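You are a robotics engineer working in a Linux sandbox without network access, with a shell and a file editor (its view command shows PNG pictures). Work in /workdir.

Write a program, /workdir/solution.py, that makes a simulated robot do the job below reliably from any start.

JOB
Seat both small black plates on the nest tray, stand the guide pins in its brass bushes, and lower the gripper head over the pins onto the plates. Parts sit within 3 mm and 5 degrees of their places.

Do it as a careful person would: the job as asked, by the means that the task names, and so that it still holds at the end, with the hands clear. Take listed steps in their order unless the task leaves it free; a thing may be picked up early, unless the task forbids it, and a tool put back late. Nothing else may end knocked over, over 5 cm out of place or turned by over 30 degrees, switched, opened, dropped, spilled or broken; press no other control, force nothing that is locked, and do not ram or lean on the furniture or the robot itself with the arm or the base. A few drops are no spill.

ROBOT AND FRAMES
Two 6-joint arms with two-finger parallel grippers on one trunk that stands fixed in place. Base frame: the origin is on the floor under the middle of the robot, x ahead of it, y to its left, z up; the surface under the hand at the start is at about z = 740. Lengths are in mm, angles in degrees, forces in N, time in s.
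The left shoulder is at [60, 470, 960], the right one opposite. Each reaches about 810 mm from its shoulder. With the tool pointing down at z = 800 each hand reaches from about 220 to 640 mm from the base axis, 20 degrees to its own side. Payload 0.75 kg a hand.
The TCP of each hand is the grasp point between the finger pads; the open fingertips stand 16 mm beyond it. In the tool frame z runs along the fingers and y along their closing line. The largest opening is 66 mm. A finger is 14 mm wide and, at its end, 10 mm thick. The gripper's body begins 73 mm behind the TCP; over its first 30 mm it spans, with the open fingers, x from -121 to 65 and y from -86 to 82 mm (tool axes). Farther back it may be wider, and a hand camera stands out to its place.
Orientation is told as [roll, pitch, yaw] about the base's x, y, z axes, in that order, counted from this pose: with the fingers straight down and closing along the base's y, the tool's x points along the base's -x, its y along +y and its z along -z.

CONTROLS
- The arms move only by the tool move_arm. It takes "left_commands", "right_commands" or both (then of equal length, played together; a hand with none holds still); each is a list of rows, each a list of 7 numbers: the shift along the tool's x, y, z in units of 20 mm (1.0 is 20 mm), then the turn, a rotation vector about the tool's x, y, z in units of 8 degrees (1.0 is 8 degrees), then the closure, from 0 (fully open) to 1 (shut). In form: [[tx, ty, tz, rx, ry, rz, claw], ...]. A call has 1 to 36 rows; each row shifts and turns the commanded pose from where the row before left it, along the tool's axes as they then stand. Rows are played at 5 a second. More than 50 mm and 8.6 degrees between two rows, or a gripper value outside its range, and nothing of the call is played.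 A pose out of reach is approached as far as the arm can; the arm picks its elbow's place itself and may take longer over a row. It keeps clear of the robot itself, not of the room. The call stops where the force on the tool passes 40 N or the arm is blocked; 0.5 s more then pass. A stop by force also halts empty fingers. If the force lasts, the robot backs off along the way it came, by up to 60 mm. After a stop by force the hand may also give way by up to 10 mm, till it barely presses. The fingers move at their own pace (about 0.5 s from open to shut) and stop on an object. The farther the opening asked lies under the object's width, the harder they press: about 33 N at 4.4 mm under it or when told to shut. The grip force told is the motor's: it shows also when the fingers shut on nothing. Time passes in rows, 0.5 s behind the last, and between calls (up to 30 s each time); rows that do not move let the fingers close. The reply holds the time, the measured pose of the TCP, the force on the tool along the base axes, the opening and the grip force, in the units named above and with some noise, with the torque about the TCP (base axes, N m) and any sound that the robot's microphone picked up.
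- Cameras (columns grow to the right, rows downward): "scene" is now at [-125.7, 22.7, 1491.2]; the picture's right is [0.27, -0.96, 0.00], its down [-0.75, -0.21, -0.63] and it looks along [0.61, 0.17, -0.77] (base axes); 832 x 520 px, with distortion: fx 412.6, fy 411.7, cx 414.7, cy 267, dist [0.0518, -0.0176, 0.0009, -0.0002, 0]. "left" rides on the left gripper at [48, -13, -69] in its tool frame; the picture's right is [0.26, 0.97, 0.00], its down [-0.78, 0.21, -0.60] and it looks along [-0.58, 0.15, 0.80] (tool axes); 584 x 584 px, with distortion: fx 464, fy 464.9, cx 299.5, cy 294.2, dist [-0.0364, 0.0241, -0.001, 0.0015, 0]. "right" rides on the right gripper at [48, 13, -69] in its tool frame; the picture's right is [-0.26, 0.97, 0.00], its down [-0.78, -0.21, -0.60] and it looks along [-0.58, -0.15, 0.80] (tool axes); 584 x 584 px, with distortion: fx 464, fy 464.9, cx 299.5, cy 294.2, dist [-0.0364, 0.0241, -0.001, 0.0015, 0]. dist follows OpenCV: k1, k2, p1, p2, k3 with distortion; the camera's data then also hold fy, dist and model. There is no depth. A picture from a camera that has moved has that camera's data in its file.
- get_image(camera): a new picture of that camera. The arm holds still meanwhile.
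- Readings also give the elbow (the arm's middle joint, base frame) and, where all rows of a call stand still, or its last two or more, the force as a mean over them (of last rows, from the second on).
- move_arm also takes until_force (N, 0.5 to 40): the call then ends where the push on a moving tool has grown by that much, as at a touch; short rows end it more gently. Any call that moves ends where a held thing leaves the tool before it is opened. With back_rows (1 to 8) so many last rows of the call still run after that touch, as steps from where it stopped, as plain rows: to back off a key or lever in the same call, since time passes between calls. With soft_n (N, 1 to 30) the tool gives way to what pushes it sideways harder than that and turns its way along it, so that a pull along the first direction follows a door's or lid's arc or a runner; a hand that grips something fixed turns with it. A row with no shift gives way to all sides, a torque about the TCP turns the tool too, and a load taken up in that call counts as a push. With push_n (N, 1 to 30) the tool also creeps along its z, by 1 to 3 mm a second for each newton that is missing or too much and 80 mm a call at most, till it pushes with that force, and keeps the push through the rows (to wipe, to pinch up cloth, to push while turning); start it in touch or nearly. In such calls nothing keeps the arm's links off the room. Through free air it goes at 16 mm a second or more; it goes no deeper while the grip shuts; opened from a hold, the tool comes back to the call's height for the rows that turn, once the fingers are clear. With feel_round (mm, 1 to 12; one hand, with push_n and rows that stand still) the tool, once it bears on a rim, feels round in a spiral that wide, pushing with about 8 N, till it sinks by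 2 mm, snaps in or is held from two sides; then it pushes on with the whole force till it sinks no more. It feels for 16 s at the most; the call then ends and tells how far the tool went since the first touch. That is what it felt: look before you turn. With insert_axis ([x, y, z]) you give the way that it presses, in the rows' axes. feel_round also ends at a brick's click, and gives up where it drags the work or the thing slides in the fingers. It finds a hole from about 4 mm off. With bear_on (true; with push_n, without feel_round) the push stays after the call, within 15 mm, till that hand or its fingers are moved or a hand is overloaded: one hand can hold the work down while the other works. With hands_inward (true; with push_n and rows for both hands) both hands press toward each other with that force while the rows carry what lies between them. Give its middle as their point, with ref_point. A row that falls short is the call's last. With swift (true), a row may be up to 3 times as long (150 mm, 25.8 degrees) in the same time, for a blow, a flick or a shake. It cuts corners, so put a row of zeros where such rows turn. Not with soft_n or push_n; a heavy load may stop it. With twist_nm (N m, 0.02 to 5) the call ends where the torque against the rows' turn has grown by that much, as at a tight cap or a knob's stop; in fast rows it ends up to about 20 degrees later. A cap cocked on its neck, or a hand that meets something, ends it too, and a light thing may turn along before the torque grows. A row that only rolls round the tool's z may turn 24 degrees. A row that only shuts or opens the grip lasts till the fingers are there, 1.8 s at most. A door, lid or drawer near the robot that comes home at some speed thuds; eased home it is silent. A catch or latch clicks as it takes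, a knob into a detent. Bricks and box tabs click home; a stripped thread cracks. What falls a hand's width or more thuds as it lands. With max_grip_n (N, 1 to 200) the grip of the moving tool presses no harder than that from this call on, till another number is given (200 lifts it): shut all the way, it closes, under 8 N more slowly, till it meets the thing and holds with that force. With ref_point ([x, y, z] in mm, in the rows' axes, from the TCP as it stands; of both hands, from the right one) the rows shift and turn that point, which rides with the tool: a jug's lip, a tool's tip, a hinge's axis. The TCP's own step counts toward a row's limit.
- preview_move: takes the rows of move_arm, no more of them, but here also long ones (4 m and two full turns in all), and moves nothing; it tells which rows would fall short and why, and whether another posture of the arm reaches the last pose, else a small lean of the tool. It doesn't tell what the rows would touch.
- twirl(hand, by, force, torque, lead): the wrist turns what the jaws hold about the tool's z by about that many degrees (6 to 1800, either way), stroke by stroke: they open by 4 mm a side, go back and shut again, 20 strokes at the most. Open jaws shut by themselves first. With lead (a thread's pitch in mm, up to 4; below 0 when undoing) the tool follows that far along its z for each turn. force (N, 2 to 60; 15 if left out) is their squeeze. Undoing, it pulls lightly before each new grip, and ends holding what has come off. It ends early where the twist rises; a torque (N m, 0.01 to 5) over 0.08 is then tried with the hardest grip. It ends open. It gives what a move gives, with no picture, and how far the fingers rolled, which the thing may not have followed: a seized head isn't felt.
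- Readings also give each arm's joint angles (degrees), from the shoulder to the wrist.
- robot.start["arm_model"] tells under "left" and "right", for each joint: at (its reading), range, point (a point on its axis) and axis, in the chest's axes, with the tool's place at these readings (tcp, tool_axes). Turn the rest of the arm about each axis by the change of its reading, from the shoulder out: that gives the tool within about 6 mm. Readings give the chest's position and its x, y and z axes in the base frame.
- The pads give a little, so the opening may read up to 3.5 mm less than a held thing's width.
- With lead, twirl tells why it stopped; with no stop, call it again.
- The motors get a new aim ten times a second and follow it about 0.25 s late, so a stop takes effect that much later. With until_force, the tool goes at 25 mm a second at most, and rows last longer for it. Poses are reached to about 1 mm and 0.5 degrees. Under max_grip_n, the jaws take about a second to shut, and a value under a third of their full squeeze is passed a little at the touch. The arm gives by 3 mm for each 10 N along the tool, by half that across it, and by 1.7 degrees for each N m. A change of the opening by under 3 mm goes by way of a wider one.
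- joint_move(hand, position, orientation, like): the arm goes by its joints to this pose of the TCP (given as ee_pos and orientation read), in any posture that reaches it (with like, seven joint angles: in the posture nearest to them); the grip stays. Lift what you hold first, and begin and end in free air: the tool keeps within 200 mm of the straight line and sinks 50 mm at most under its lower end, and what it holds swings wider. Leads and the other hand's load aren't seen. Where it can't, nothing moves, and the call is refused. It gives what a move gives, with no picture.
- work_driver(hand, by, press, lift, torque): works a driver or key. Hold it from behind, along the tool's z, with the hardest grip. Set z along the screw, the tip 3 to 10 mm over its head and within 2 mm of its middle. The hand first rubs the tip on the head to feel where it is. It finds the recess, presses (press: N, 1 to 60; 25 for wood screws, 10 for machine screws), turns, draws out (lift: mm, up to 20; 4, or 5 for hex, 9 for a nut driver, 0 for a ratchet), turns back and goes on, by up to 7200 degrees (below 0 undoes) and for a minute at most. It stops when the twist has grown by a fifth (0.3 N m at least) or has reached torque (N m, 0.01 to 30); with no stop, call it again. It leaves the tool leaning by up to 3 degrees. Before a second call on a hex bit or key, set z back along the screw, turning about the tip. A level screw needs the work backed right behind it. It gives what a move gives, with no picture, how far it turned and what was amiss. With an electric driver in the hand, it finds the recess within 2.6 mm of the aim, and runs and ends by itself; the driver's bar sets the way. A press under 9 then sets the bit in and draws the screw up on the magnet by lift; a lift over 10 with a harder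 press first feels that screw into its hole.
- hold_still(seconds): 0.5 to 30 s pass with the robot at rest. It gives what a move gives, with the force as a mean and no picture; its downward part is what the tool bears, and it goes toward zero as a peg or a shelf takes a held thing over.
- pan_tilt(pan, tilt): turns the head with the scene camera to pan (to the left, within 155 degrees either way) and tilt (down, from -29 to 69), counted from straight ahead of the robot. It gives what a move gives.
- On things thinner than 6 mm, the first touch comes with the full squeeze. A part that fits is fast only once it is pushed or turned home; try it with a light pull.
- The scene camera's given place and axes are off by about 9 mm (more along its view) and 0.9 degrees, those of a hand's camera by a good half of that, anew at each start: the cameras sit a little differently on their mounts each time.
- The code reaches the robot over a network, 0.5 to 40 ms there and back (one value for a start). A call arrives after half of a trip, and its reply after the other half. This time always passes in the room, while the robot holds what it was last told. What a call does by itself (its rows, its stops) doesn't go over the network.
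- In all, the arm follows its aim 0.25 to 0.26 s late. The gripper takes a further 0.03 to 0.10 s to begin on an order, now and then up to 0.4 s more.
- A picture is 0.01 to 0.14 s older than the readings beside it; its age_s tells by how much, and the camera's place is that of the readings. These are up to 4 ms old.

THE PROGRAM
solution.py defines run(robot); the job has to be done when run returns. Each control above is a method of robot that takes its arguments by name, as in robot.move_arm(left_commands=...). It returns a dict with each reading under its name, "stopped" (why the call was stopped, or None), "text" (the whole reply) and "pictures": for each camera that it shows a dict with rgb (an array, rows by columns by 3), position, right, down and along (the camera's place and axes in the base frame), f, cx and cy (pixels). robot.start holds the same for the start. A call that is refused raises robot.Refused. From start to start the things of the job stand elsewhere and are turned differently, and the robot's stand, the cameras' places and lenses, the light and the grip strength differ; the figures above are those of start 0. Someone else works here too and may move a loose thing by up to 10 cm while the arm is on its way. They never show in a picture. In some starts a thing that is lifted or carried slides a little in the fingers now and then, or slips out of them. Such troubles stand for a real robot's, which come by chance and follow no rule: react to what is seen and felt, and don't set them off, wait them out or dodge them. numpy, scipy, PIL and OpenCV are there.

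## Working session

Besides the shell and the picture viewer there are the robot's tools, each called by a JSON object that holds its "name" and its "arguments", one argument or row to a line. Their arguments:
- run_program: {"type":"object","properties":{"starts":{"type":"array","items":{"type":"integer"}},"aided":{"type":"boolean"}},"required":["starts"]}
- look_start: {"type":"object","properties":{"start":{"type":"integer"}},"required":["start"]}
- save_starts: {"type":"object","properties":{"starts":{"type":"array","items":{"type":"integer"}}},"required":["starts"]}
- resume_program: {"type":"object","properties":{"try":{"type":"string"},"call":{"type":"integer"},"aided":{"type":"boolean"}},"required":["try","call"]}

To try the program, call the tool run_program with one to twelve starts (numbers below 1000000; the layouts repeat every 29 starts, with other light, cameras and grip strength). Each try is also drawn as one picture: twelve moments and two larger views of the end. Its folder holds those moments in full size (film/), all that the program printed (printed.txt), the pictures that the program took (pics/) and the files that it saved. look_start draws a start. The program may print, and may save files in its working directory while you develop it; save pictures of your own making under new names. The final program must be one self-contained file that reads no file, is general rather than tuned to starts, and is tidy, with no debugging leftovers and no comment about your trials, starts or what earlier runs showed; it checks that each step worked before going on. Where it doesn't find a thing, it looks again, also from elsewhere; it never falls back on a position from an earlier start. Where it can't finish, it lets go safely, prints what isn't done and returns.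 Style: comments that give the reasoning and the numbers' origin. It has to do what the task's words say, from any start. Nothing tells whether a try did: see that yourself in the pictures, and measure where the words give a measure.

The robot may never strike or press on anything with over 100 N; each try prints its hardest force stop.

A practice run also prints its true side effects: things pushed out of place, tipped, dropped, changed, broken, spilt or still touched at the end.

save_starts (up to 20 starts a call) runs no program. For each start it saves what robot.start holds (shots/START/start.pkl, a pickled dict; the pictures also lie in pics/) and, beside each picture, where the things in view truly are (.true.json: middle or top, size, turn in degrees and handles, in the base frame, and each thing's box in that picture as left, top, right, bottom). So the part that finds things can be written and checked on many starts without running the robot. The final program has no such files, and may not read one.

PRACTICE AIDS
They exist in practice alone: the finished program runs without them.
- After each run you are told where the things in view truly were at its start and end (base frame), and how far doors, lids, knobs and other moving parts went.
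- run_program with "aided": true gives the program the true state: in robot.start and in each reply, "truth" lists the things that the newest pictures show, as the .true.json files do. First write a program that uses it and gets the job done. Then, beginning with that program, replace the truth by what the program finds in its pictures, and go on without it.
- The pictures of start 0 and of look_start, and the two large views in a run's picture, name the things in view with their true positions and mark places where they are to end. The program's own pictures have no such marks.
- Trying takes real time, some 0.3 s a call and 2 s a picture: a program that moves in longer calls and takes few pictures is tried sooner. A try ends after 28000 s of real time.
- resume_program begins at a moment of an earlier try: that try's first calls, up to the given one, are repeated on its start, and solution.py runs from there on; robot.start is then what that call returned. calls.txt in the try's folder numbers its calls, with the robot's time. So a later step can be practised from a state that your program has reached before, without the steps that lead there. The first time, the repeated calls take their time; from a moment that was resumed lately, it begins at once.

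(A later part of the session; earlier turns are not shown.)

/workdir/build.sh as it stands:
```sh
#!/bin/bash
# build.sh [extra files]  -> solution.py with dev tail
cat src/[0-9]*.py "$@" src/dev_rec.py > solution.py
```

View /workdir/v/a.png

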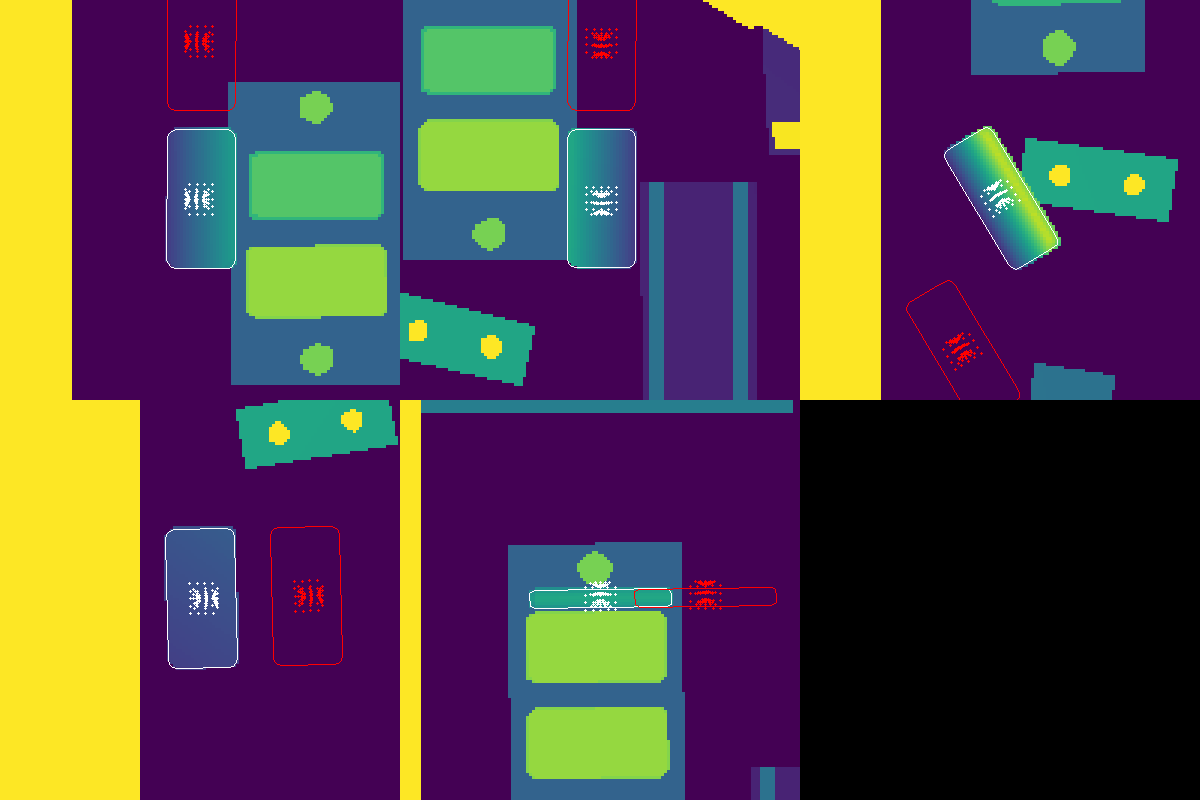

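```bash
cd /workdir && ./build.sh && python -c "import solution"
```

```text
(no output)
```

{"name": "run_program", "arguments": {
  "starts": [43,52,53,29,34],
  "aided": true
}}

```text
start 43: the program ran to its end; ended at 710 s after 313 calls; force stops 0; side effects: none; picture: runs/047_start43/film.png
truly, at the start (base frame, mm): small black plate middle [458.0, -34.0, 752.0], turned 147.0 degrees; guide pin middle [300.0, 71.0, 792.0], turned -81.0 degrees; small black plate middle [471.0, 295.0, 744.0], turned 32.0 degrees; guide pin middle [349.0, 79.0, 792.0], turned -81.0 degrees; gripper head middle [665.0, 212.0, 785.0], turned -73.0 degrees; pin block middle [324.0, 75.0, 752.0], turned -81.0 degrees; case middle [429.0, -124.0, 748.0], turned -67.0 degrees; red plug middle [392.0, 451.0, 746.0], turned -90.0 degrees; blue plug middle [324.0, 451.0, 746.0], turned -90.0 degrees; ribbed rest middle [455.0, 115.0, 748.0], turned -90.0 degrees; case middle [542.0, -84.0, 748.0], turned -72.0 degrees; brown mailer left inner wall middle [353.0, -239.0, 741.0], turned to -0.0 degrees (shut 90.0, open 0.0); nest tray middle [315.0, 240.0, 757.0], turned -90.0 degrees; yellow plug middle [256.0, 451.0, 746.0], turned -90.0 degrees; brown mailer left wall top middle [353.0, -270.0, 741.0], turned to -0.0 degrees (shut 90.0, open 0.0); blue plug middle [358.0, 541.0, 746.0], turned -90.0 degrees
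truly, at the end (base frame, mm): small black plate middle [315.0, 208.0, 772.0], turned -90.0 degrees; guide pin middle [315.0, 324.0, 801.0], turned -91.0 degrees; small black plate middle [315.0, 272.0, 772.0], turned 90.0 degrees; guide pin middle [315.0, 156.0, 801.0], turned -92.0 degrees; gripper head middle [315.0, 240.0, 821.0], turned 90.0 degrees; blue plug middle [358.0, 541.0, 746.0], turned -90.0 degrees; yellow plug middle [290.0, 541.0, 746.0], turned -90.0 degrees; brown mailer right outer wall middle [353.0, -528.0, 741.0], turned to -0.0 degrees (shut 90.0, open 0.0); blue plug middle [324.0, 451.0, 746.0], turned -90.0 degrees; brown mailer right wall top middle [353.0, -560.0, 741.0], turned to -0.0 degrees (shut 90.0, open 0.0); brown mailer right front ear middle [280.0, -515.0, 741.0], turned to -0.0 degrees (shut 90.0, open 0.0); red plug middle [392.0, 451.0, 746.0], turned -90.0 degrees; red plug middle [426.0, 541.0, 746.0], turned -90.0 degrees; brown mailer right inner wall middle [353.0, -591.0, 741.0], turned to -0.0 degrees (shut 90.0, open 0.0); yellow plug middle [256.0, 451.0, 746.0], turned -90.0 degrees; brown mailer right back ear middle [426.0, -515.0, 741.0], turned to 0.0 degrees (shut 90.0, open 0.0)
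truly, parts that move: brown mailer left inner wall turns from 90 (shut) to 0 (open) degrees: -0 at the start, -0 to -0 on the way, -0 at the end; brown mailer left wall top turns from 90 (shut) to 0 (open) degrees: -0 at the start, -0 to -0 on the way, -0 at the end; brown mailer right outer wall turns from 90 (shut) to 0 (open) degrees: -0 at the start, -0 to -0 on the way, -0 at the end; brown mailer right wall top turns from 90 (shut) to 0 (open) degrees: -0 at the start, -0 to -0 on the way, -0 at the end; brown mailer right front ear turns from 90 (shut) to 0 (open) degrees: -0 at the start, -0 to -0 on the way, -0 at the end; brown mailer right inner wall turns from 90 (shut) to 0 (open) degrees: -0 at the start, -0 to -0 on the way, -0 at the end; brown mailer right back ear turns from 90 (shut) to 0 (open) degrees: 0 at the start, 0 to 0 on the way, 0 at the end; brown mailer front wall turns from 90 (shut) to 0 (open) degrees: 0 at the start, 0 to 0 on the way, 0 at the end
The plates are seated, the pins stand in the bushes, and the head rests on the plates.
calls 314 pics 59 cpu 298

start 52: the program ran to its end; ended at 638 s after 270 calls; force stops 0; side effects: none; picture: runs/047_start52/film.png
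truly, at the start (base frame, mm): small black plate middle [584.0, 103.0, 744.0], turned -159.0 degrees; guide pin middle [315.0, 71.0, 792.0], turned -98.0 degrees; small black plate middle [310.0, -35.0, 752.0], turned -58.0 degrees; guide pin middle [365.0, 64.0, 792.0], turned -98.0 degrees; gripper head middle [520.0, -10.0, 785.0], turned -175.0 degrees; case middle [317.0, -108.0, 748.0], turned -98.0 degrees; nest tray middle [315.0, 240.0, 757.0], turned -90.0 degrees; case middle [440.0, -105.0, 748.0], turned -92.0 degrees; pin block middle [340.0, 68.0, 752.0], turned -98.0 degrees; brown mailer left inner wall middle [353.0, -239.0, 741.0], turned to -0.0 degrees (shut 90.0, open 0.0); ribbed rest middle [455.0, 115.0, 748.0], turned -90.0 degrees; brown mailer left wall top middle [353.0, -270.0, 741.0], turned to -0.0 degrees (shut 90.0, open 0.0); parking stand middle [555.0, 245.0, 761.0], turned -90.0 degrees; brown mailer left outer wall middle [353.0, -302.0, 741.0], turned to -0.0 degrees (shut 90.0, open 0.0); blue plug middle [324.0, 451.0, 746.0], turned -90.0 degrees; red plug middle [392.0, 451.0, 746.0], turned -90.0 degrees
truly, at the end (base frame, mm): small black plate middle [314.0, 209.0, 772.0], turned 91.0 degrees; guide pin middle [314.0, 324.0, 801.0], turned -90.0 degrees; small black plate middle [314.0, 273.0, 772.0], turned -89.0 degrees; guide pin middle [315.0, 156.0, 801.0], turned -89.0 degrees; gripper head middle [315.0, 239.0, 822.0], turned 91.0 degrees; blue plug middle [358.0, 541.0, 746.0], turned -90.0 degrees; yellow plug middle [290.0, 541.0, 746.0], turned -90.0 degrees; blue plug middle [324.0, 451.0, 746.0], turned -90.0 degrees; brown mailer right outer wall middle [353.0, -528.0, 741.0], turned to -0.0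 degrees (shut 90.0, open 0.0); brown mailer right front ear middle [280.0, -515.0, 741.0], turned to -0.0 degrees (shut 90.0, open 0.0); brown mailer right wall top middle [353.0, -560.0, 741.0], turned to -0.0 degrees (shut 90.0, open 0.0); red plug middle [392.0, 451.0, 746.0], turned -90.0 degrees; brown mailer right inner wall middle [353.0, -591.0, 741.0], turned to -0.0 degrees (shut 90.0, open 0.0); yellow plug middle [256.0, 451.0, 746.0], turned -90.0 degrees; red plug middle [426.0, 541.0, 746.0], turned -90.0 degrees; brown mailer right back ear middle [426.0, -515.0, 741.0], turned to 0.0 degrees (shut 90.0, open 0.0)
truly, parts that move: brown mailer left inner wall turns from 90 (shut) to 0 (open) degrees: -0 at the start, -0 to -0 on the way, -0 at the end; brown mailer left wall top turns from 90 (shut) to 0 (open) degrees: -0 at the start, -0 to -0 on the way, -0 at the end; brown mailer left outer wall turns from 90 (shut) to 0 (open) degrees: -0 at the start, -0 to -0 on the way, -0 at the end; brown mailer right outer wall turns from 90 (shut) to 0 (open) degrees: -0 at the start, -0 to -0 on the way, -0 at the end; brown mailer right wall top turns from 90 (shut) to 0 (open) degrees: -0 at the start, -0 to -0 on the way, -0 at the end; brown mailer right front ear turns from 90 (shut) to 0 (open) degrees: -0 at the start, -0 to -0 on the way, -0 at the end; brown mailer right inner wall turns from 90 (shut) to 0 (open) degrees: -0 at the start, -0 to -0 on the way, -0 at the end; brown mailer right back ear turns from 90 (shut) to 0 (open) degrees: 0 at the start, 0 to 0 on the way, 0 at the end
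The plates are seated, the pins stand in the bushes, and the head rests on the plates.
calls 271 pics 54 cpu 223

start 53: the program ran to its end; ended at 890 s after 360 calls; force stops 0; side effects: none; picture: runs/047_start53/film.png
truly, at the start (base frame, mm): small black plate middle [525.0, 5.0, 760.0], turned 23.0 degrees; guide pin middle [291.0, -9.0, 792.0], turned -114.0 degrees; small black plate middle [302.0, -123.0, 753.0], turned -169.0 degrees; guide pin middle [337.0, -30.0, 792.0], turned -114.0 degrees; gripper head middle [562.0, 157.0, 760.0], turned -122.0 degrees; nest tray middle [315.0, 140.0, 757.0], turned -90.0 degrees; parking stand middle [460.0, 216.0, 761.0], turned -99.0 degrees; red plug middle [392.0, 351.0, 746.0], turned -90.0 degrees; blue plug middle [324.0, 351.0, 746.0], turned -90.0 degrees; pin block middle [314.0, -19.0, 752.0], turned -114.0 degrees; yellow plug middle [256.0, 351.0, 746.0], turned -90.0 degrees; case middle [325.0, -201.0, 748.0], turned -82.0 degrees; ribbed rest middle [499.0, -13.0, 748.0], turned -73.0 degrees; blue plug middle [358.0, 441.0, 746.0], turned -90.0 degrees; red plug middle [426.0, 441.0, 746.0], turned -90.0 degrees; yellow plug middle [290.0, 441.0, 746.0], turned -90.0 degrees
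truly, at the end (base frame, mm): small black plate middle [315.0, 172.0, 772.0], turned -90.0 degrees; guide pin middle [314.0, 56.0, 801.0], turned -89.0 degrees; small black plate middle [315.0, 108.0, 772.0], turned 90.0 degrees; guide pin middle [315.0, 224.0, 801.0], turned 80.0 degrees; gripper head middle [314.0, 139.0, 821.0], turned 90.0 degrees; brown mailer middle [353.0, -515.0, 741.0], turned -90.0 degrees; brown mailer front wall middle [279.0, -515.0, 741.0], turned to 0.0 degrees (shut 90.0, open 0.0); blue plug middle [358.0, 441.0, 746.0], turned -90.0 degrees; yellow plug middle [290.0, 441.0, 746.0], turned -90.0 degrees; brown mailer back wall middle [428.0, -515.0, 741.0], turned to -0.0 degrees (shut 90.0, open 0.0); brown mailer right front ear middle [280.0, -615.0, 741.0], turned to -0.0 degrees (shut 90.0, open 0.0); brown mailer right outer wall middle [353.0, -628.0, 741.0], turned to -0.0 degrees (shut 90.0, open 0.0); red plug middle [426.0, 441.0, 746.0], turned -90.0 degrees; brown mailer left front ear middle [280.0, -415.0, 741.0], turned to -0.0 degrees (shut 90.0, open 0.0); brown mailer left outer wall middle [353.0, -402.0, 741.0], turned to -0.0 degrees (shut 90.0, open 0.0); brown mailer right back ear middle [426.0, -615.0, 741.0], turned to 0.0 degrees (shut 90.0, open 0.0)
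truly, parts that move: brown mailer front wall turns from 90 (shut) to 0 (open) degrees: 0 at the start, 0 to 0 on the way, 0 at the end; brown mailer back wall turns from 90 (shut) to 0 (open) degrees: -0 at the start, -0 to -0 on the way, -0 at the end; brown mailer right front ear turns from 90 (shut) to 0 (open) degrees: -0 at the start, -0 to -0 on the way, -0 at the end; brown mailer left front ear turns from 90 (shut) to 0 (open) degrees: -0 at the start, -0 to -0 on the way, -0 at the end; brown mailer right outer wall turns from 90 (shut) to 0 (open) degrees: -0 at the start, -0 to -0 on the way, -0 at the end; brown mailer left outer wall turns from 90 (shut) to 0 (open) degrees: -0 at the start, -0 to -0 on the way, -0 at the end; brown mailer right back ear turns from 90 (shut) to 0 (open) degrees: 0 at the start, 0 to 0 on the way, 0 at the end; brown mailer left back ear turns from 90 (shut) to 0 (open) degrees: 0 at the start, 0 to 0 on the way, 0 at the end
Trouble: the head isn't where it was put.
The plates are seated, the pins stand in the bushes, and the head rests on the plates.
calls 361 pics 71 cpu 375

start 29: the program ran to its end; ended at 593 s after 250 calls; force stops 0; side effects: none; picture: runs/047_start29/film.png
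truly, at the start (base frame, mm): small black plate middle [563.0, 62.0, 744.0], turned -99.0 degrees; guide pin middle [277.0, 21.0, 792.0], turned -91.0 degrees; small black plate middle [345.0, -114.0, 752.0], turned -159.0 degrees; guide pin middle [327.0, 20.0, 792.0], turned -91.0 degrees; gripper head middle [567.0, 254.0, 793.0], turned 59.0 degrees; pin block middle [302.0, 21.0, 752.0], turned -91.0 degrees; nest tray middle [315.0, 190.0, 757.0], turned -90.0 degrees; case middle [301.0, -176.0, 748.0], turned -106.0 degrees; case middle [440.0, -155.0, 748.0], turned -92.0 degrees; ribbed rest middle [455.0, 65.0, 748.0], turned -90.0 degrees; blue plug middle [324.0, 401.0, 746.0], turned -90.0 degrees; red plug middle [392.0, 401.0, 746.0], turned -90.0 degrees; parking stand middle [556.0, 193.0, 761.0], turned -90.0 degrees; brown mailer left inner wall middle [353.0, -289.0, 741.0], turned to -0.0 degrees (shut 90.0, open 0.0); yellow plug middle [256.0, 401.0, 746.0], turned -90.0 degrees; brown mailer left wall top middle [353.0, -320.0, 741.0], turned to -0.0 degrees (shut 90.0, open 0.0)
truly, at the end (base frame, mm): small black plate middle [315.0, 158.0, 772.0], turned 90.0 degrees; guide pin middle [315.0, 275.0, 801.0], turned -90.0 degrees; small black plate middle [315.0, 222.0, 772.0], turned 90.0 degrees; guide pin middle [315.0, 107.0, 801.0], turned -89.0 degrees; gripper head middle [315.0, 191.0, 821.0], turned 90.0 degrees; blue plug middle [358.0, 491.0, 746.0], turned -90.0 degrees; yellow plug middle [290.0, 491.0, 746.0], turned -90.0 degrees; brown mailer middle [353.0, -465.0, 741.0], turned -90.0 degrees; brown mailer right outer wall middle [353.0, -578.0, 741.0], turned to -0.0 degrees (shut 90.0, open 0.0); brown mailer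 right front ear middle [280.0, -565.0, 741.0], turned to -0.0 degrees (shut 90.0, open 0.0); brown mailer front wall middle [279.0, -465.0, 741.0], turned to 0.0 degrees (shut 90.0, open 0.0); brown mailer right wall top middle [353.0, -610.0, 741.0], turned to -0.0 degrees (shut 90.0, open 0.0); red plug middle [426.0, 491.0, 746.0], turned -90.0 degrees; brown mailer right back ear middle [426.0, -565.0, 741.0], turned to 0.0 degrees (shut 90.0, open 0.0); blue plug middle [324.0, 401.0, 746.0], turned -90.0 degrees; brown mailer back wall middle [428.0, -465.0, 741.0], turned to -0.0 degrees (shut 90.0, open 0.0)
truly, parts that move: brown mailer left inner wall turns from 90 (shut) to 0 (open) degrees: -0 at the start, -0 to -0 on the way, -0 at the end; brown mailer left wall top turns from 90 (shut) to 0 (open) degrees: -0 at the start, -0 to -0 on the way, -0 at the end; brown mailer right outer wall turns from 90 (shut) to 0 (open) degrees: -0 at the start, -0 to -0 on the way, -0 at the end; brown mailer right front ear turns from 90 (shut) to 0 (open) degrees: -0 at the start, -0 to -0 on the way, -0 at the end; brown mailer front wall turns from 90 (shut) to 0 (open) degrees: 0 at the start, 0 to 0 on the way, 0 at the end; brown mailer right wall top turns from 90 (shut) to 0 (open) degrees: -0 at the start, -0 to -0 on the way, -0 at the end; brown mailer right back ear turns from 90 (shut) to 0 (open) degrees: 0 at the start, 0 to 0 on the way, 0 at the end; brown mailer back wall turns from 90 (shut) to 0 (open) degrees: -0 at the start, -0 to -0 on the way, -0 at the end
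The plates are seated, the pins stand in the bushes, and the head rests on the plates.
calls 251 pics 51 cpu 202

start 34: the program ran to its end; ended at 875 s after 331 calls; force stops 0; side effects: none; picture: runs/047_start34/film.png
truly, at the start (base frame, mm): small black plate middle [467.0, 227.0, 746.0], turned 69.0 degrees; guide pin middle [287.0, 65.0, 792.0], turned -98.0 degrees; small black plate middle [430.0, -1.0, 744.0], turned -84.0 degrees; guide pin middle [337.0, 57.0, 792.0], turned -98.0 degrees; gripper head middle [663.0, 203.0, 789.0], turned 113.0 degrees; case middle [320.0, -105.0, 748.0], turned -87.0 degrees; pin block middle [312.0, 61.0, 752.0], turned -98.0 degrees; case middle [440.0, -105.0, 748.0], turned -92.0 degrees; red plug middle [392.0, 451.0, 746.0], turned -90.0 degrees; brown mailer left inner wall middle [353.0, -239.0, 741.0], turned to -0.0 degrees (shut 90.0, open 0.0); blue plug middle [324.0, 451.0, 746.0], turned -90.0 degrees; nest tray middle [315.0, 240.0, 757.0], turned -90.0 degrees; ribbed rest middle [469.0, 117.0, 748.0], turned -93.0 degrees; brown mailer left wall top middle [353.0, -270.0, 741.0], turned to -0.0 degrees (shut 90.0, open 0.0); red plug middle [426.0, 541.0, 746.0], turned -90.0 degrees; yellow plug middle [256.0, 451.0, 746.0], turned -90.0 degrees
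truly, at the end (base frame, mm): small black plate middle [315.0, 272.0, 772.0], turned 90.0 degrees; guide pin middle [315.0, 156.0, 801.0], turned 89.0 degrees; small black plate middle [315.0, 208.0, 772.0], turned 90.0 degrees; guide pin middle [315.0, 324.0, 801.0], turned 90.0 degrees; gripper head middle [315.0, 240.0, 821.0], turned -90.0 degrees; blue plug middle [358.0, 541.0, 746.0], turned -90.0 degrees; yellow plug middle [290.0, 541.0, 746.0], turned -90.0 degrees; brown mailer right outer wall middle [353.0, -528.0, 741.0], turned to -0.0 degrees (shut 90.0, open 0.0); blue plug middle [324.0, 451.0, 746.0], turned -90.0 degrees; brown mailer right wall top middle [353.0, -560.0, 741.0], turned to -0.0 degrees (shut 90.0, open 0.0); brown mailer right front ear middle [280.0, -515.0, 741.0], turned to -0.0 degrees (shut 90.0, open 0.0); brown mailer right inner wall middle [353.0, -591.0, 741.0], turned to -0.0 degrees (shut 90.0, open 0.0); red plug middle [392.0, 451.0, 746.0], turned -90.0 degrees; yellow plug middle [256.0, 451.0, 746.0], turned -90.0 degrees; red plug middle [426.0, 541.0, 746.0], turned -90.0 degrees; brown mailer right back ear middle [426.0, -515.0, 741.0], turned to 0.0 degrees (shut 90.0, open 0.0)
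truly, parts that move: brown mailer left inner wall turns from 90 (shut) to 0 (open) degrees: -0 at the start, -0 to -0 on the way, -0 at the end; brown mailer left wall top turns from 90 (shut) to 0 (open) degrees: -0 at the start, -0 to -0 on the way, -0 at the end; brown mailer right outer wall turns from 90 (shut) to 0 (open) degrees: -0 at the start, -0 to -0 on the way, -0 at the end; brown mailer right wall top turns from 90 (shut) to 0 (open) degrees: -0 at the start, -0 to -0 on the way, -0 at the end; brown mailer right front ear turns from 90 (shut) to 0 (open) degrees: -0 at the start, -0 to -0 on the way, -0 at the end; brown mailer right inner wall turns from 90 (shut) to 0 (open) degrees: -0 at the start, -0 to -0 on the way, -0 at the end; brown mailer right back ear turns from 90 (shut) to 0 (open) degrees: 0 at the start, 0 to 0 on the way, 0 at the end; brown mailer front wall turns from 90 (shut) to 0 (open) degrees: 0 at the start, 0 to 0 on the way, 0 at the end
Trouble: the plate is no longer where it was.
The plates are seated, the pins stand in the bushes, and the head rests on the plates.
calls 332 pics 61 cpu 236
```

```bash
cd /workdir && ls && wc -c src/*.py && cat build.sh && cat lg.sh
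```

```text
T5.pkl
T5b.pkl
__pycache__
ba.pkl
base.py
build.sh
cal8.pkl
crop.py
dev.py
ev.py
exp_band.py
exp_close.py
exp_data.py
exp_drop.py
exp_feel.py
exp_fine.py
exp_first.py
exp_flip.py
exp_hand.py
exp_lift.py
exp_lying.py
exp_noise.py
exp_pins.py
exp_slide.py
exp_stress.py
exp_survey.py
exp_touch.py
fitshape.py
grid.py
kin.py
lg.sh
lib.py
mont.py
pics
pv.py
resume_tail.py
rs.sh
runs
shots
show.py
sight.pkl
smoke.py
solution.py
src
start0
sub.py
t1.py
t10.py
t100.py
t101.py
t102.py
t11.py
t12.py
t13.py
t14.py
t15.py
t16.py
t17.py
t18.py
t19.py
t2.py
t20.py
t21.py
t22.py
t23.py
t24.py
t25.py
t26.py
t27.py
t28.py
t29.py
t3.py
t30.py
t31.py
t32.py
t33.py
t34.py
t35.py
t36.py
t37.py
t38.py
t39.py
t4.py
t40.py
t41.py
t42.py
t43.py
t44.py
t45.py
t46.py
t47.py
t48.py
t49.py
t5.py
t50.py
t51.py
t52.py
t53.py
t54.py
t55.py
t56.py
t57.py
t58.py
t59.py
t6.py
t60.py
t61.py
t62.py
t63.py
t64.py
t65.py
t66.py
t67.py
t68.py
t69.py
t7.py
t70.py
t71.py
t72.py
t73.py
t74.py
t75.py
t76.py
t77.py
t78.py
t8.py
t80.py
t81.py
t82.py
t83.py
t84.py
t85.py
t86.py
t87.py
t88.py
t89.py
t9.py
t90.py
t91.py
t92.py
t93.py
t94.py
t95.py
t96.py
t97.py
t98.py
t99.py
top.py
truth.pkl
v
vis0.py
  2490 src/10_geom.py
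  6779 src/12_shapes.py
  3430 src/14_things.py
 14648 src/16_vision.py
  4959 src/17_gleam.py
  4785 src/17z_find.py
  2541 src/18_hand.py
  3938 src/19_linkage.py
  9124 src/20_arm.py
  9638 src/30_room.py
 16133 src/35_plan.py
 15676 src/40_cell.py
 23703 src/50_job.py
  2064 src/dev_rec.py
119908 total
#!/bin/bash
# build.sh [extra files]  -> solution.py with dev tail
cat src/[0-9]*.py "$@" src/dev_rec.py > solution.py
#!/bin/bash
# lg.sh run.start [pattern to keep]
d=$(printf "runs/%03d_start%s" ${1%.*} ${1#*.})
if [ -n "$2" ]; then grep -E "$2" $d/log.txt | cut -c1-${W:-170}; else grep -v "check\|home?\|found\|STOPPED\|tray" $d/log.txt | cut -c1-${W:-170}; fi
```

```bash
cd /workdir && W=170 ./lg.sh 47.53 | head -120
```

```text
[73] PLAN plate 0 9.60 ('right', 46, 15, 62)
[78] hover plate 0.93 148 moved [ 0.3  0.7 -0.3] ([302.0, -123.0, 753.0], -169.0, 11)
[83]   sink [ 1.7  0.3  1.   0.1 -0.2 -0.4] [-2.2 -2.6  2.1]
[84] down [ 0.3  0.9  1.2 -0.  -0.1  0. ] [-1.4 -1.4  0.6]
[86] hover plate 0.86 136 moved [-0.6  0.1 -0.6] ([302.0, -123.0, 753.0], -169.0, 11)
[87] shut 45.30 [0.7 0.5 1.1] [-1.5 -1.3  0.8]
[87] moment 0.667
[90] held 0.86 0.86 127 w 45.30 [-1.2  0.1 -0.3 -0.1 -0.2  0.2] [ 300.3 -116.4  798.2] ([301.0, -121.0, 798.0], -169.0, 10)
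[90] PUT False 7.63 63.30 [  0.  -32.   35.3]
[95] held 0.65 0.82 128 w 45.20 [ 2.3  0.   5.7 -0.  -1.7 -0.1] [313.7 111.9 789.4] ([316.0, 108.0, 790.0], 120.0, 2)
[98] held 0.80 0.80 128 w 45.20 [ 0. -0. -0. -0.  0.  0.] [313.9 112.6 789.5] ([315.0, 108.0, 790.0], 120.0, 2)
[98] PUT False 7.63 63.20 [  0.  -32.   35.3]
[102] held 0.79 0.79 129 w 45.10 [ 0.9  0.   2.   0.   0.2 -0. ] [311.7 112.  795. ] ([313.0, 107.0, 795.0], 120.0, 0)
[111] near [-0.9 -0.6  9.  -0.1  0.3  0.2] [-0.1 -1.6 -2.3]
[112]   sink [-1.9 -1.8  3.  -0.3  0.3  0.1] [0.5 2.  0.2]
[112] down [-1.9 -1.8 -0.  -0.3  0.3  0.1] [0.5 2.  0.2]
[116] after 0.77 148 [-2.1 -1.9  0. ] tilt 0.25 False ([313.0, 106.0, 775.0], 120.0, 0)
[116] PLAN plate 0 3.28 ('left', 46, 33, 62)
[123] hover plate 0.94 144 moved [-0.9 -0.5  0.9] ([525.0, 5.0, 760.0], 23.0, 0)
[126]   sink [-0.9 -1.2  2.7 -0.1 -0.1 -0.5] [-5.7  4.9  1.4]
[127] down [ 1.1 -0.2  0.5  0.1 -0.3  0.3] [-3.7  3.4  1.7]
[129] hover plate 0.91 144 moved [ 0.3  0.4 -0.1] ([525.0, 5.0, 760.0], 23.0, 0)
[130] shut 45.20 [ 0.7 -0.8 -0.4] [0.1 0.5 1.6]
[130] moment 1.016
[134] held 0.84 0.84 136 w 45.20 [ 1.4  0.1 -0.1  0.7  0.4  0.1] [524.8   9.9 805.2] ([526.0, 4.0, 805.0], 23.0, 1)
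[134] PUT True 0.54 59.20 [-0.1 32.  32. ]
[138] held 0.91 0.91 136 w 45.10 [-0.9 -0.1  0.3 -0.1  3.1 -0.1] [312.1 176.3 790.5] ([314.0, 172.0, 791.0], -90.0, 3)
[142] near [-0.1 -0.1  7.7 -0.  -0.1  0.1] [ 3.  -1.8 -2.7]
[143]   sink [ 0.7 -0.3  5.1 -0.2 -0.1  0.2] [1.8 0.7 1.8]
[144]   sink [ 0.6 -0.   2.7 -0.   0.1 -0.1] [-5.3  5.6  9.5]
[144] down [ 0.6 -0.  -0.3 -0.   0.1 -0.1] [-5.3  5.6  9.5]
[148] after 0.90 144 [ 0.  -0.2 -0.3] tilt 0.32 True ([315.0, 172.0, 772.0], -90.0, 0)
[148] PLAN plate 0 2.01 ('left', 46, 12, 62)
[154] hover plate 0.88 112 moved [-0.2 -0.8  0. ] ([313.0, 106.0, 775.0], 120.0, 0)
[156]   sink [ 1.   0.2 -0.3 -0.2  0.2  0.4] [0.5 0.2 0.9]
[156] down [ 1.   0.2 -0.3 -0.2  0.2  0.4] [0.5 0.2 0.9]
[158] hover plate 0.82 123 moved [ 0.6  0.8 -0.2] ([313.0, 106.0, 775.0], 120.0, 0)
[159] shut 45.10 [-0.2  0.  -0.5] [-0.6  1.5  3.5]
[159] moment 0.749
[162] held 0.82 0.82 115 w 45.10 [ 0.3 -0.  -0.4  0.4  0.1  0.3] [312.8 109.1 818.3] ([314.0, 105.0, 818.0], 120.0, 0)
[162] PUT True 1.50 55.10 [  0.1 -32.   32. ]
[166] held 0.82 0.82 115 w 45.10 [ 0.1  0.1 -0.1  0.4 -0.   0.1] [314.5 111.8 791.3] ([315.0, 108.0, 791.0], 90.0, 1)
[169] near [ 0.1 -0.6  6.  -0.2 -0.1  0.2] [ 0.7 -0.7  1.9]
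[170]   sink [-0.1  0.3  3.3 -0.3 -0.1  0.2] [-0.2  0.6  5.9]
[170] down [-0.1  0.3  0.3 -0.3 -0.1  0.2] [-0.2  0.6  5.9]
[174] after 0.93 114 [-0.1  0.6  0.3] tilt 0.28 True ([315.0, 108.0, 772.0], 90.0, 0)
[174] PLAN pin 0 0.20 ('left', 12, 1, 28)
[179] hover pin 0.92 0 moved [ 1.1 -0.4  0.5] ([337.0, -30.0, 792.0], -114.0, 0)
[185]   sink [ 0.7 -1.   2.8 -0.2 -0.  -0. ] [ 0.3 -0.7  1.3]
[186] down [ 0.2 -0.2  0.8 -0.   0.1 -0. ] [ 0.5 -0.5  1.7]
[188] hover pin 0.80 0 moved [-0.8  0.1 -0.1] ([337.0, -30.0, 792.0], -114.0, 0)
[189] shut 11.30 [ 0.5 -0.1  0.4] [-3.4  4.4  2.1]
[189] moment 0.979
[193] held 0.74 0.74 41 w 11.30 [-0.7  0.2  0.2  0.   1.2 -0. ] [335.1 -24.5 859.7] ([336.0, -29.0, 859.0], -122.0, 0)
[193] PUT True 0.00 29.30 [-0.3 84.  60.5]
[198] held 0.78 0.78 40 w 11.30 [ 0.6  0.   0.9  0.2 -0.6 -0. ] [312.  229.4 865.9] ([314.0, 225.0, 866.0], 81.0, 1)
[200] gauge 0.45 [ -3.8 -11.2   0.4  -1.9   0.   -0.2] [0.4 1.3 9. ]
[211] near [-1.4  0.8 24.5 -0.1  0.3 -0.2] [ 1.9 -1.1  0.1]
[211] down [-1.4  0.8 24.5 -0.1  0.3 -0.2] [ 1.9 -1.1  0.1]
[212] FELT [-0.1 -0.9 -0.3 -1.1 -0.5 -0.4] [ 6.3 -4.5  5.4]
[216] after 0.67 82 [ 1.  -0.  -0.5] tilt 0.45 True ([315.0, 224.0, 801.0], 80.0, 0)
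[216] PLAN pin 0 0.00 ('left', 12, 1, 28)
[220] hover pin 0.81 0 moved [ 1.5 -0.   0.5] ([291.0, -9.0, 792.0], -114.0, 0)
[223]   sink [-2.3  2.   2.2  0.4 -0.  -0.2] [-1.2  4.2  0.6]
[224] down [ 1.3 -3.9  2.3 -0.8 -0.2 -0.2] [-1.9  2.4  0.7]
[226] hover pin 0.67 0 moved [-0.2 -0.8  0.2] ([291.0, -9.0, 792.0], -114.0, 0)
[227] shut 11.10 [ 1.5 -3.1  2.1] [-2.5  5.4  1.2]
[227] moment 0.910
[230] held 0.71 0.71 43 w 11.10 [-0.3  0.1  0.2  0.4  0.4 -0. ] [291.3  -9.1 860.3] ([292.0, -13.0, 859.0], -113.0, 1)
[230] PUT True 0.00 29.10 [  0.3 -84.   60.5]
[235] held 0.73 0.73 43 w 11.10 [ 0.2  0.  -0.1  0.1 -0.2 -0. ] [314.9  59.2 871. ] ([316.0, 55.0, 870.0], -90.0, 1)
[237] gauge 0.74 [ -6.4 -11.1   0.7  -1.7  -0.2  -1.7] [ 1.4 -0.3  7.9]
[241] near [ 0.3 -0.6 26.6  0.1 -0.1  0.1] [-2.4  4.1  0.9]
[241] down [ 0.3 -0.6 26.6  0.1 -0.1  0.1] [-2.4  4.1  0.9]
[242] FELT [ 0.  -0.2 -0.2 -0.3 -0.8  0.4] [-0.1 -1.4 -0.1]
[246] after 0.56 82 [ 0.8  0.1 -1.1] tilt 0.44 True ([315.0, 56.0, 801.0], -89.0, 0)
[246] PLAN head 0 25.79 ('left', 44, 15, 60)
[251] hover head 0.81 101 moved [-0.6  0.1 -0.8] ([562.0, 157.0, 760.0], -122.0, 90)
[253]   sink [-1.9 -0.9 -1.4 -0.2  0.1  0. ] [-5.6  3.6  1.5]
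[254] down [ 0.8 -0.5  1.2  0.5 -0.4  0.1] [-5.6  3.3  1. ]
[256] hover head 0.62 69 moved [ 0.2 -0.2  0. ] ([562.0, 157.0, 760.0], -122.0, 90)
[257] shut 43.80 [ 0.4 -0.3  1.3] [-5.6  3.6  1.2]
[257] moment 1.206
[259] held 0.66 0.66 69 w 43.80 [-0.1  0.1 -0.4  0.1  0.3  0.5] [561.3 163.3 760.3] ([562.0, 157.0, 760.0], -122.0, 90)
[259] HAUL 0.00 [-0.2  0.1 -0. ] 25.00 [-13.2  79.9   0. ] 1.105
[262] hauled [-2.4 -7.4 -0.6 -0.5  0.2 -0.4] [ 5.3 -4.6 -2.3]
[265] held 0.60 0.60 68 w 43.80 [ 0.2  0.2 -0.3  0.6  0.2  0.7] [542.6 230.3 759.7] ([545.0, 225.0, 760.0], -97.0, 89)
[269] after 0.49 109 [ 0.5 -1.1 -1. ] tilt 2.00 False ([546.0, 230.0, 760.0], -96.0, 90)
[269] MISHAP the head isn't where it was put
[282] PLAN head 0 14.90 ('left', 57, 30, 66.0)
[287] hover head 0.86 163 moved [ 0.1  0.1 -1.7] ([546.0, 230.0, 760.0], -96.0, 90)
[291]   sink [ 0.6 -0.1  5.3  0.  -0.5 -0.2] [-4.4  0.6  1.3]
[292]   sink [ 0.6 -0.1 -0.9  0.1 -0.   0.1] [-5.9  1.1  2.2]
[292] down [ 0.6 -0.1 -0.9  0.1 -0.   0.1] [-5.9  1.1  2.2]
[294] hover head 0.77 123 moved [ 0.3 -0.4  0.9] ([546.0, 230.0, 760.0], -96.0, 90)
[295] shut 56.80 [ 0.9  0.3 -1.4] [ 0.7 -0.5  2. ]
[295] moment 1.129
[299] held 0.75 0.75 126 w 56.80 [ 0.4 -0.   0.9 -0.4 -0.5  0.2] [541.8 237.1 804. ] ([544.0, 232.0, 805.0], -96.0, 91)
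[299] PUT False 10.76 66.00 [288.  64.  20.]
[306] held 0.72 0.72 134 w 56.70 [ 2.2  0.   3.3  0.  -0.2 -0.4] [603.4 207.6 787.8] ([605.0, 202.0, 788.0], 30.0, 91)
[310] near [ 0.4  0.4  7.1  0.  -0.2 -0.1] [-0.9  2.  -3.4]
[311]   sink [ 2.  -0.7  4.3 -0.1 -0.4 -0. ] [-3.9  2.7 -1.2]
[312]   sink [ 2.2 -0.5  2.5 -0.1 -0.6 -0.1] [ 0.8 -1.6  1.3]
[312] down [ 2.2 -0.5 -0.5 -0.1 -0.6 -0.1] [ 0.8 -1.6  1.3]
[316] after 0.82 162 [ 2.4 -0.4 -1.2] tilt 0.40 False ([606.0, 202.0, 760.0], 30.0, 90)
[316] PLAN head 0 2.81 ('left', 44, 45, 60)
[322] hover head 0.84 226 moved [-0.  -0.2 -0.9] ([606.0, 202.0, 760.0], 30.0, 90)
[325]   sink [-0.4  1.  -0.4 -0.3  0.   0.1] [-4.4  1.6  1.8]
[325] down [-0.4  1.  -0.4 -0.3  0.   0.1] [-4.4  1.6  1.8]
[327] hover head 0.70 69 moved [-0.2 -0.4 -0.2] ([606.0, 202.0, 760.0], 30.0, 90)
[328] shut 43.90 [-0.5  1.4 -0.9] [-3.6  0.8  2.5]
[328] moment 1.115
[332] held 0.69 0.69 65 w 43.90 [-1.4  0.4  1.4 -0.3  1.3 -0.4] [599.9 209.2 802.7] ([601.0, 204.0, 804.0], 30.0, 87)
[332] PUT True 0.00 61.90 [-0.  -0.  81.4]
[337] held 0.73 0.73 66 w 43.90 [-0.1  0.1 -0.5  0.6 -0.4 -0.1] [312.1 145.2 887.4] ([313.0, 141.0, 888.0], 90.0, 1)
[339] near [ 0.6 -0.3 41.2 -0.  -0.2  0. ] [-0.6  0.3 -2.8]
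[340]   sink [-0.3  0.6 -0.2  0.2  0.2 -0.1] [ 0.5 -0.1 -2.8]
[340] down [-0.3  0.6  5.8  0.2  0.2 -0.1] [ 0.5 -0.1 -2.8]
[342] held 0.73 0.73 66 w 43.90 [-0.  -0.   0.1 -0.   0.1  0.1] [312.4 145.1 826.8] ([313.0, 141.0, 828.0], 90.0, 1)
[343] near [ 0.  -0.4  4.8  0.   0.1  0. ] [ 4.  -3.  -4.7]
```

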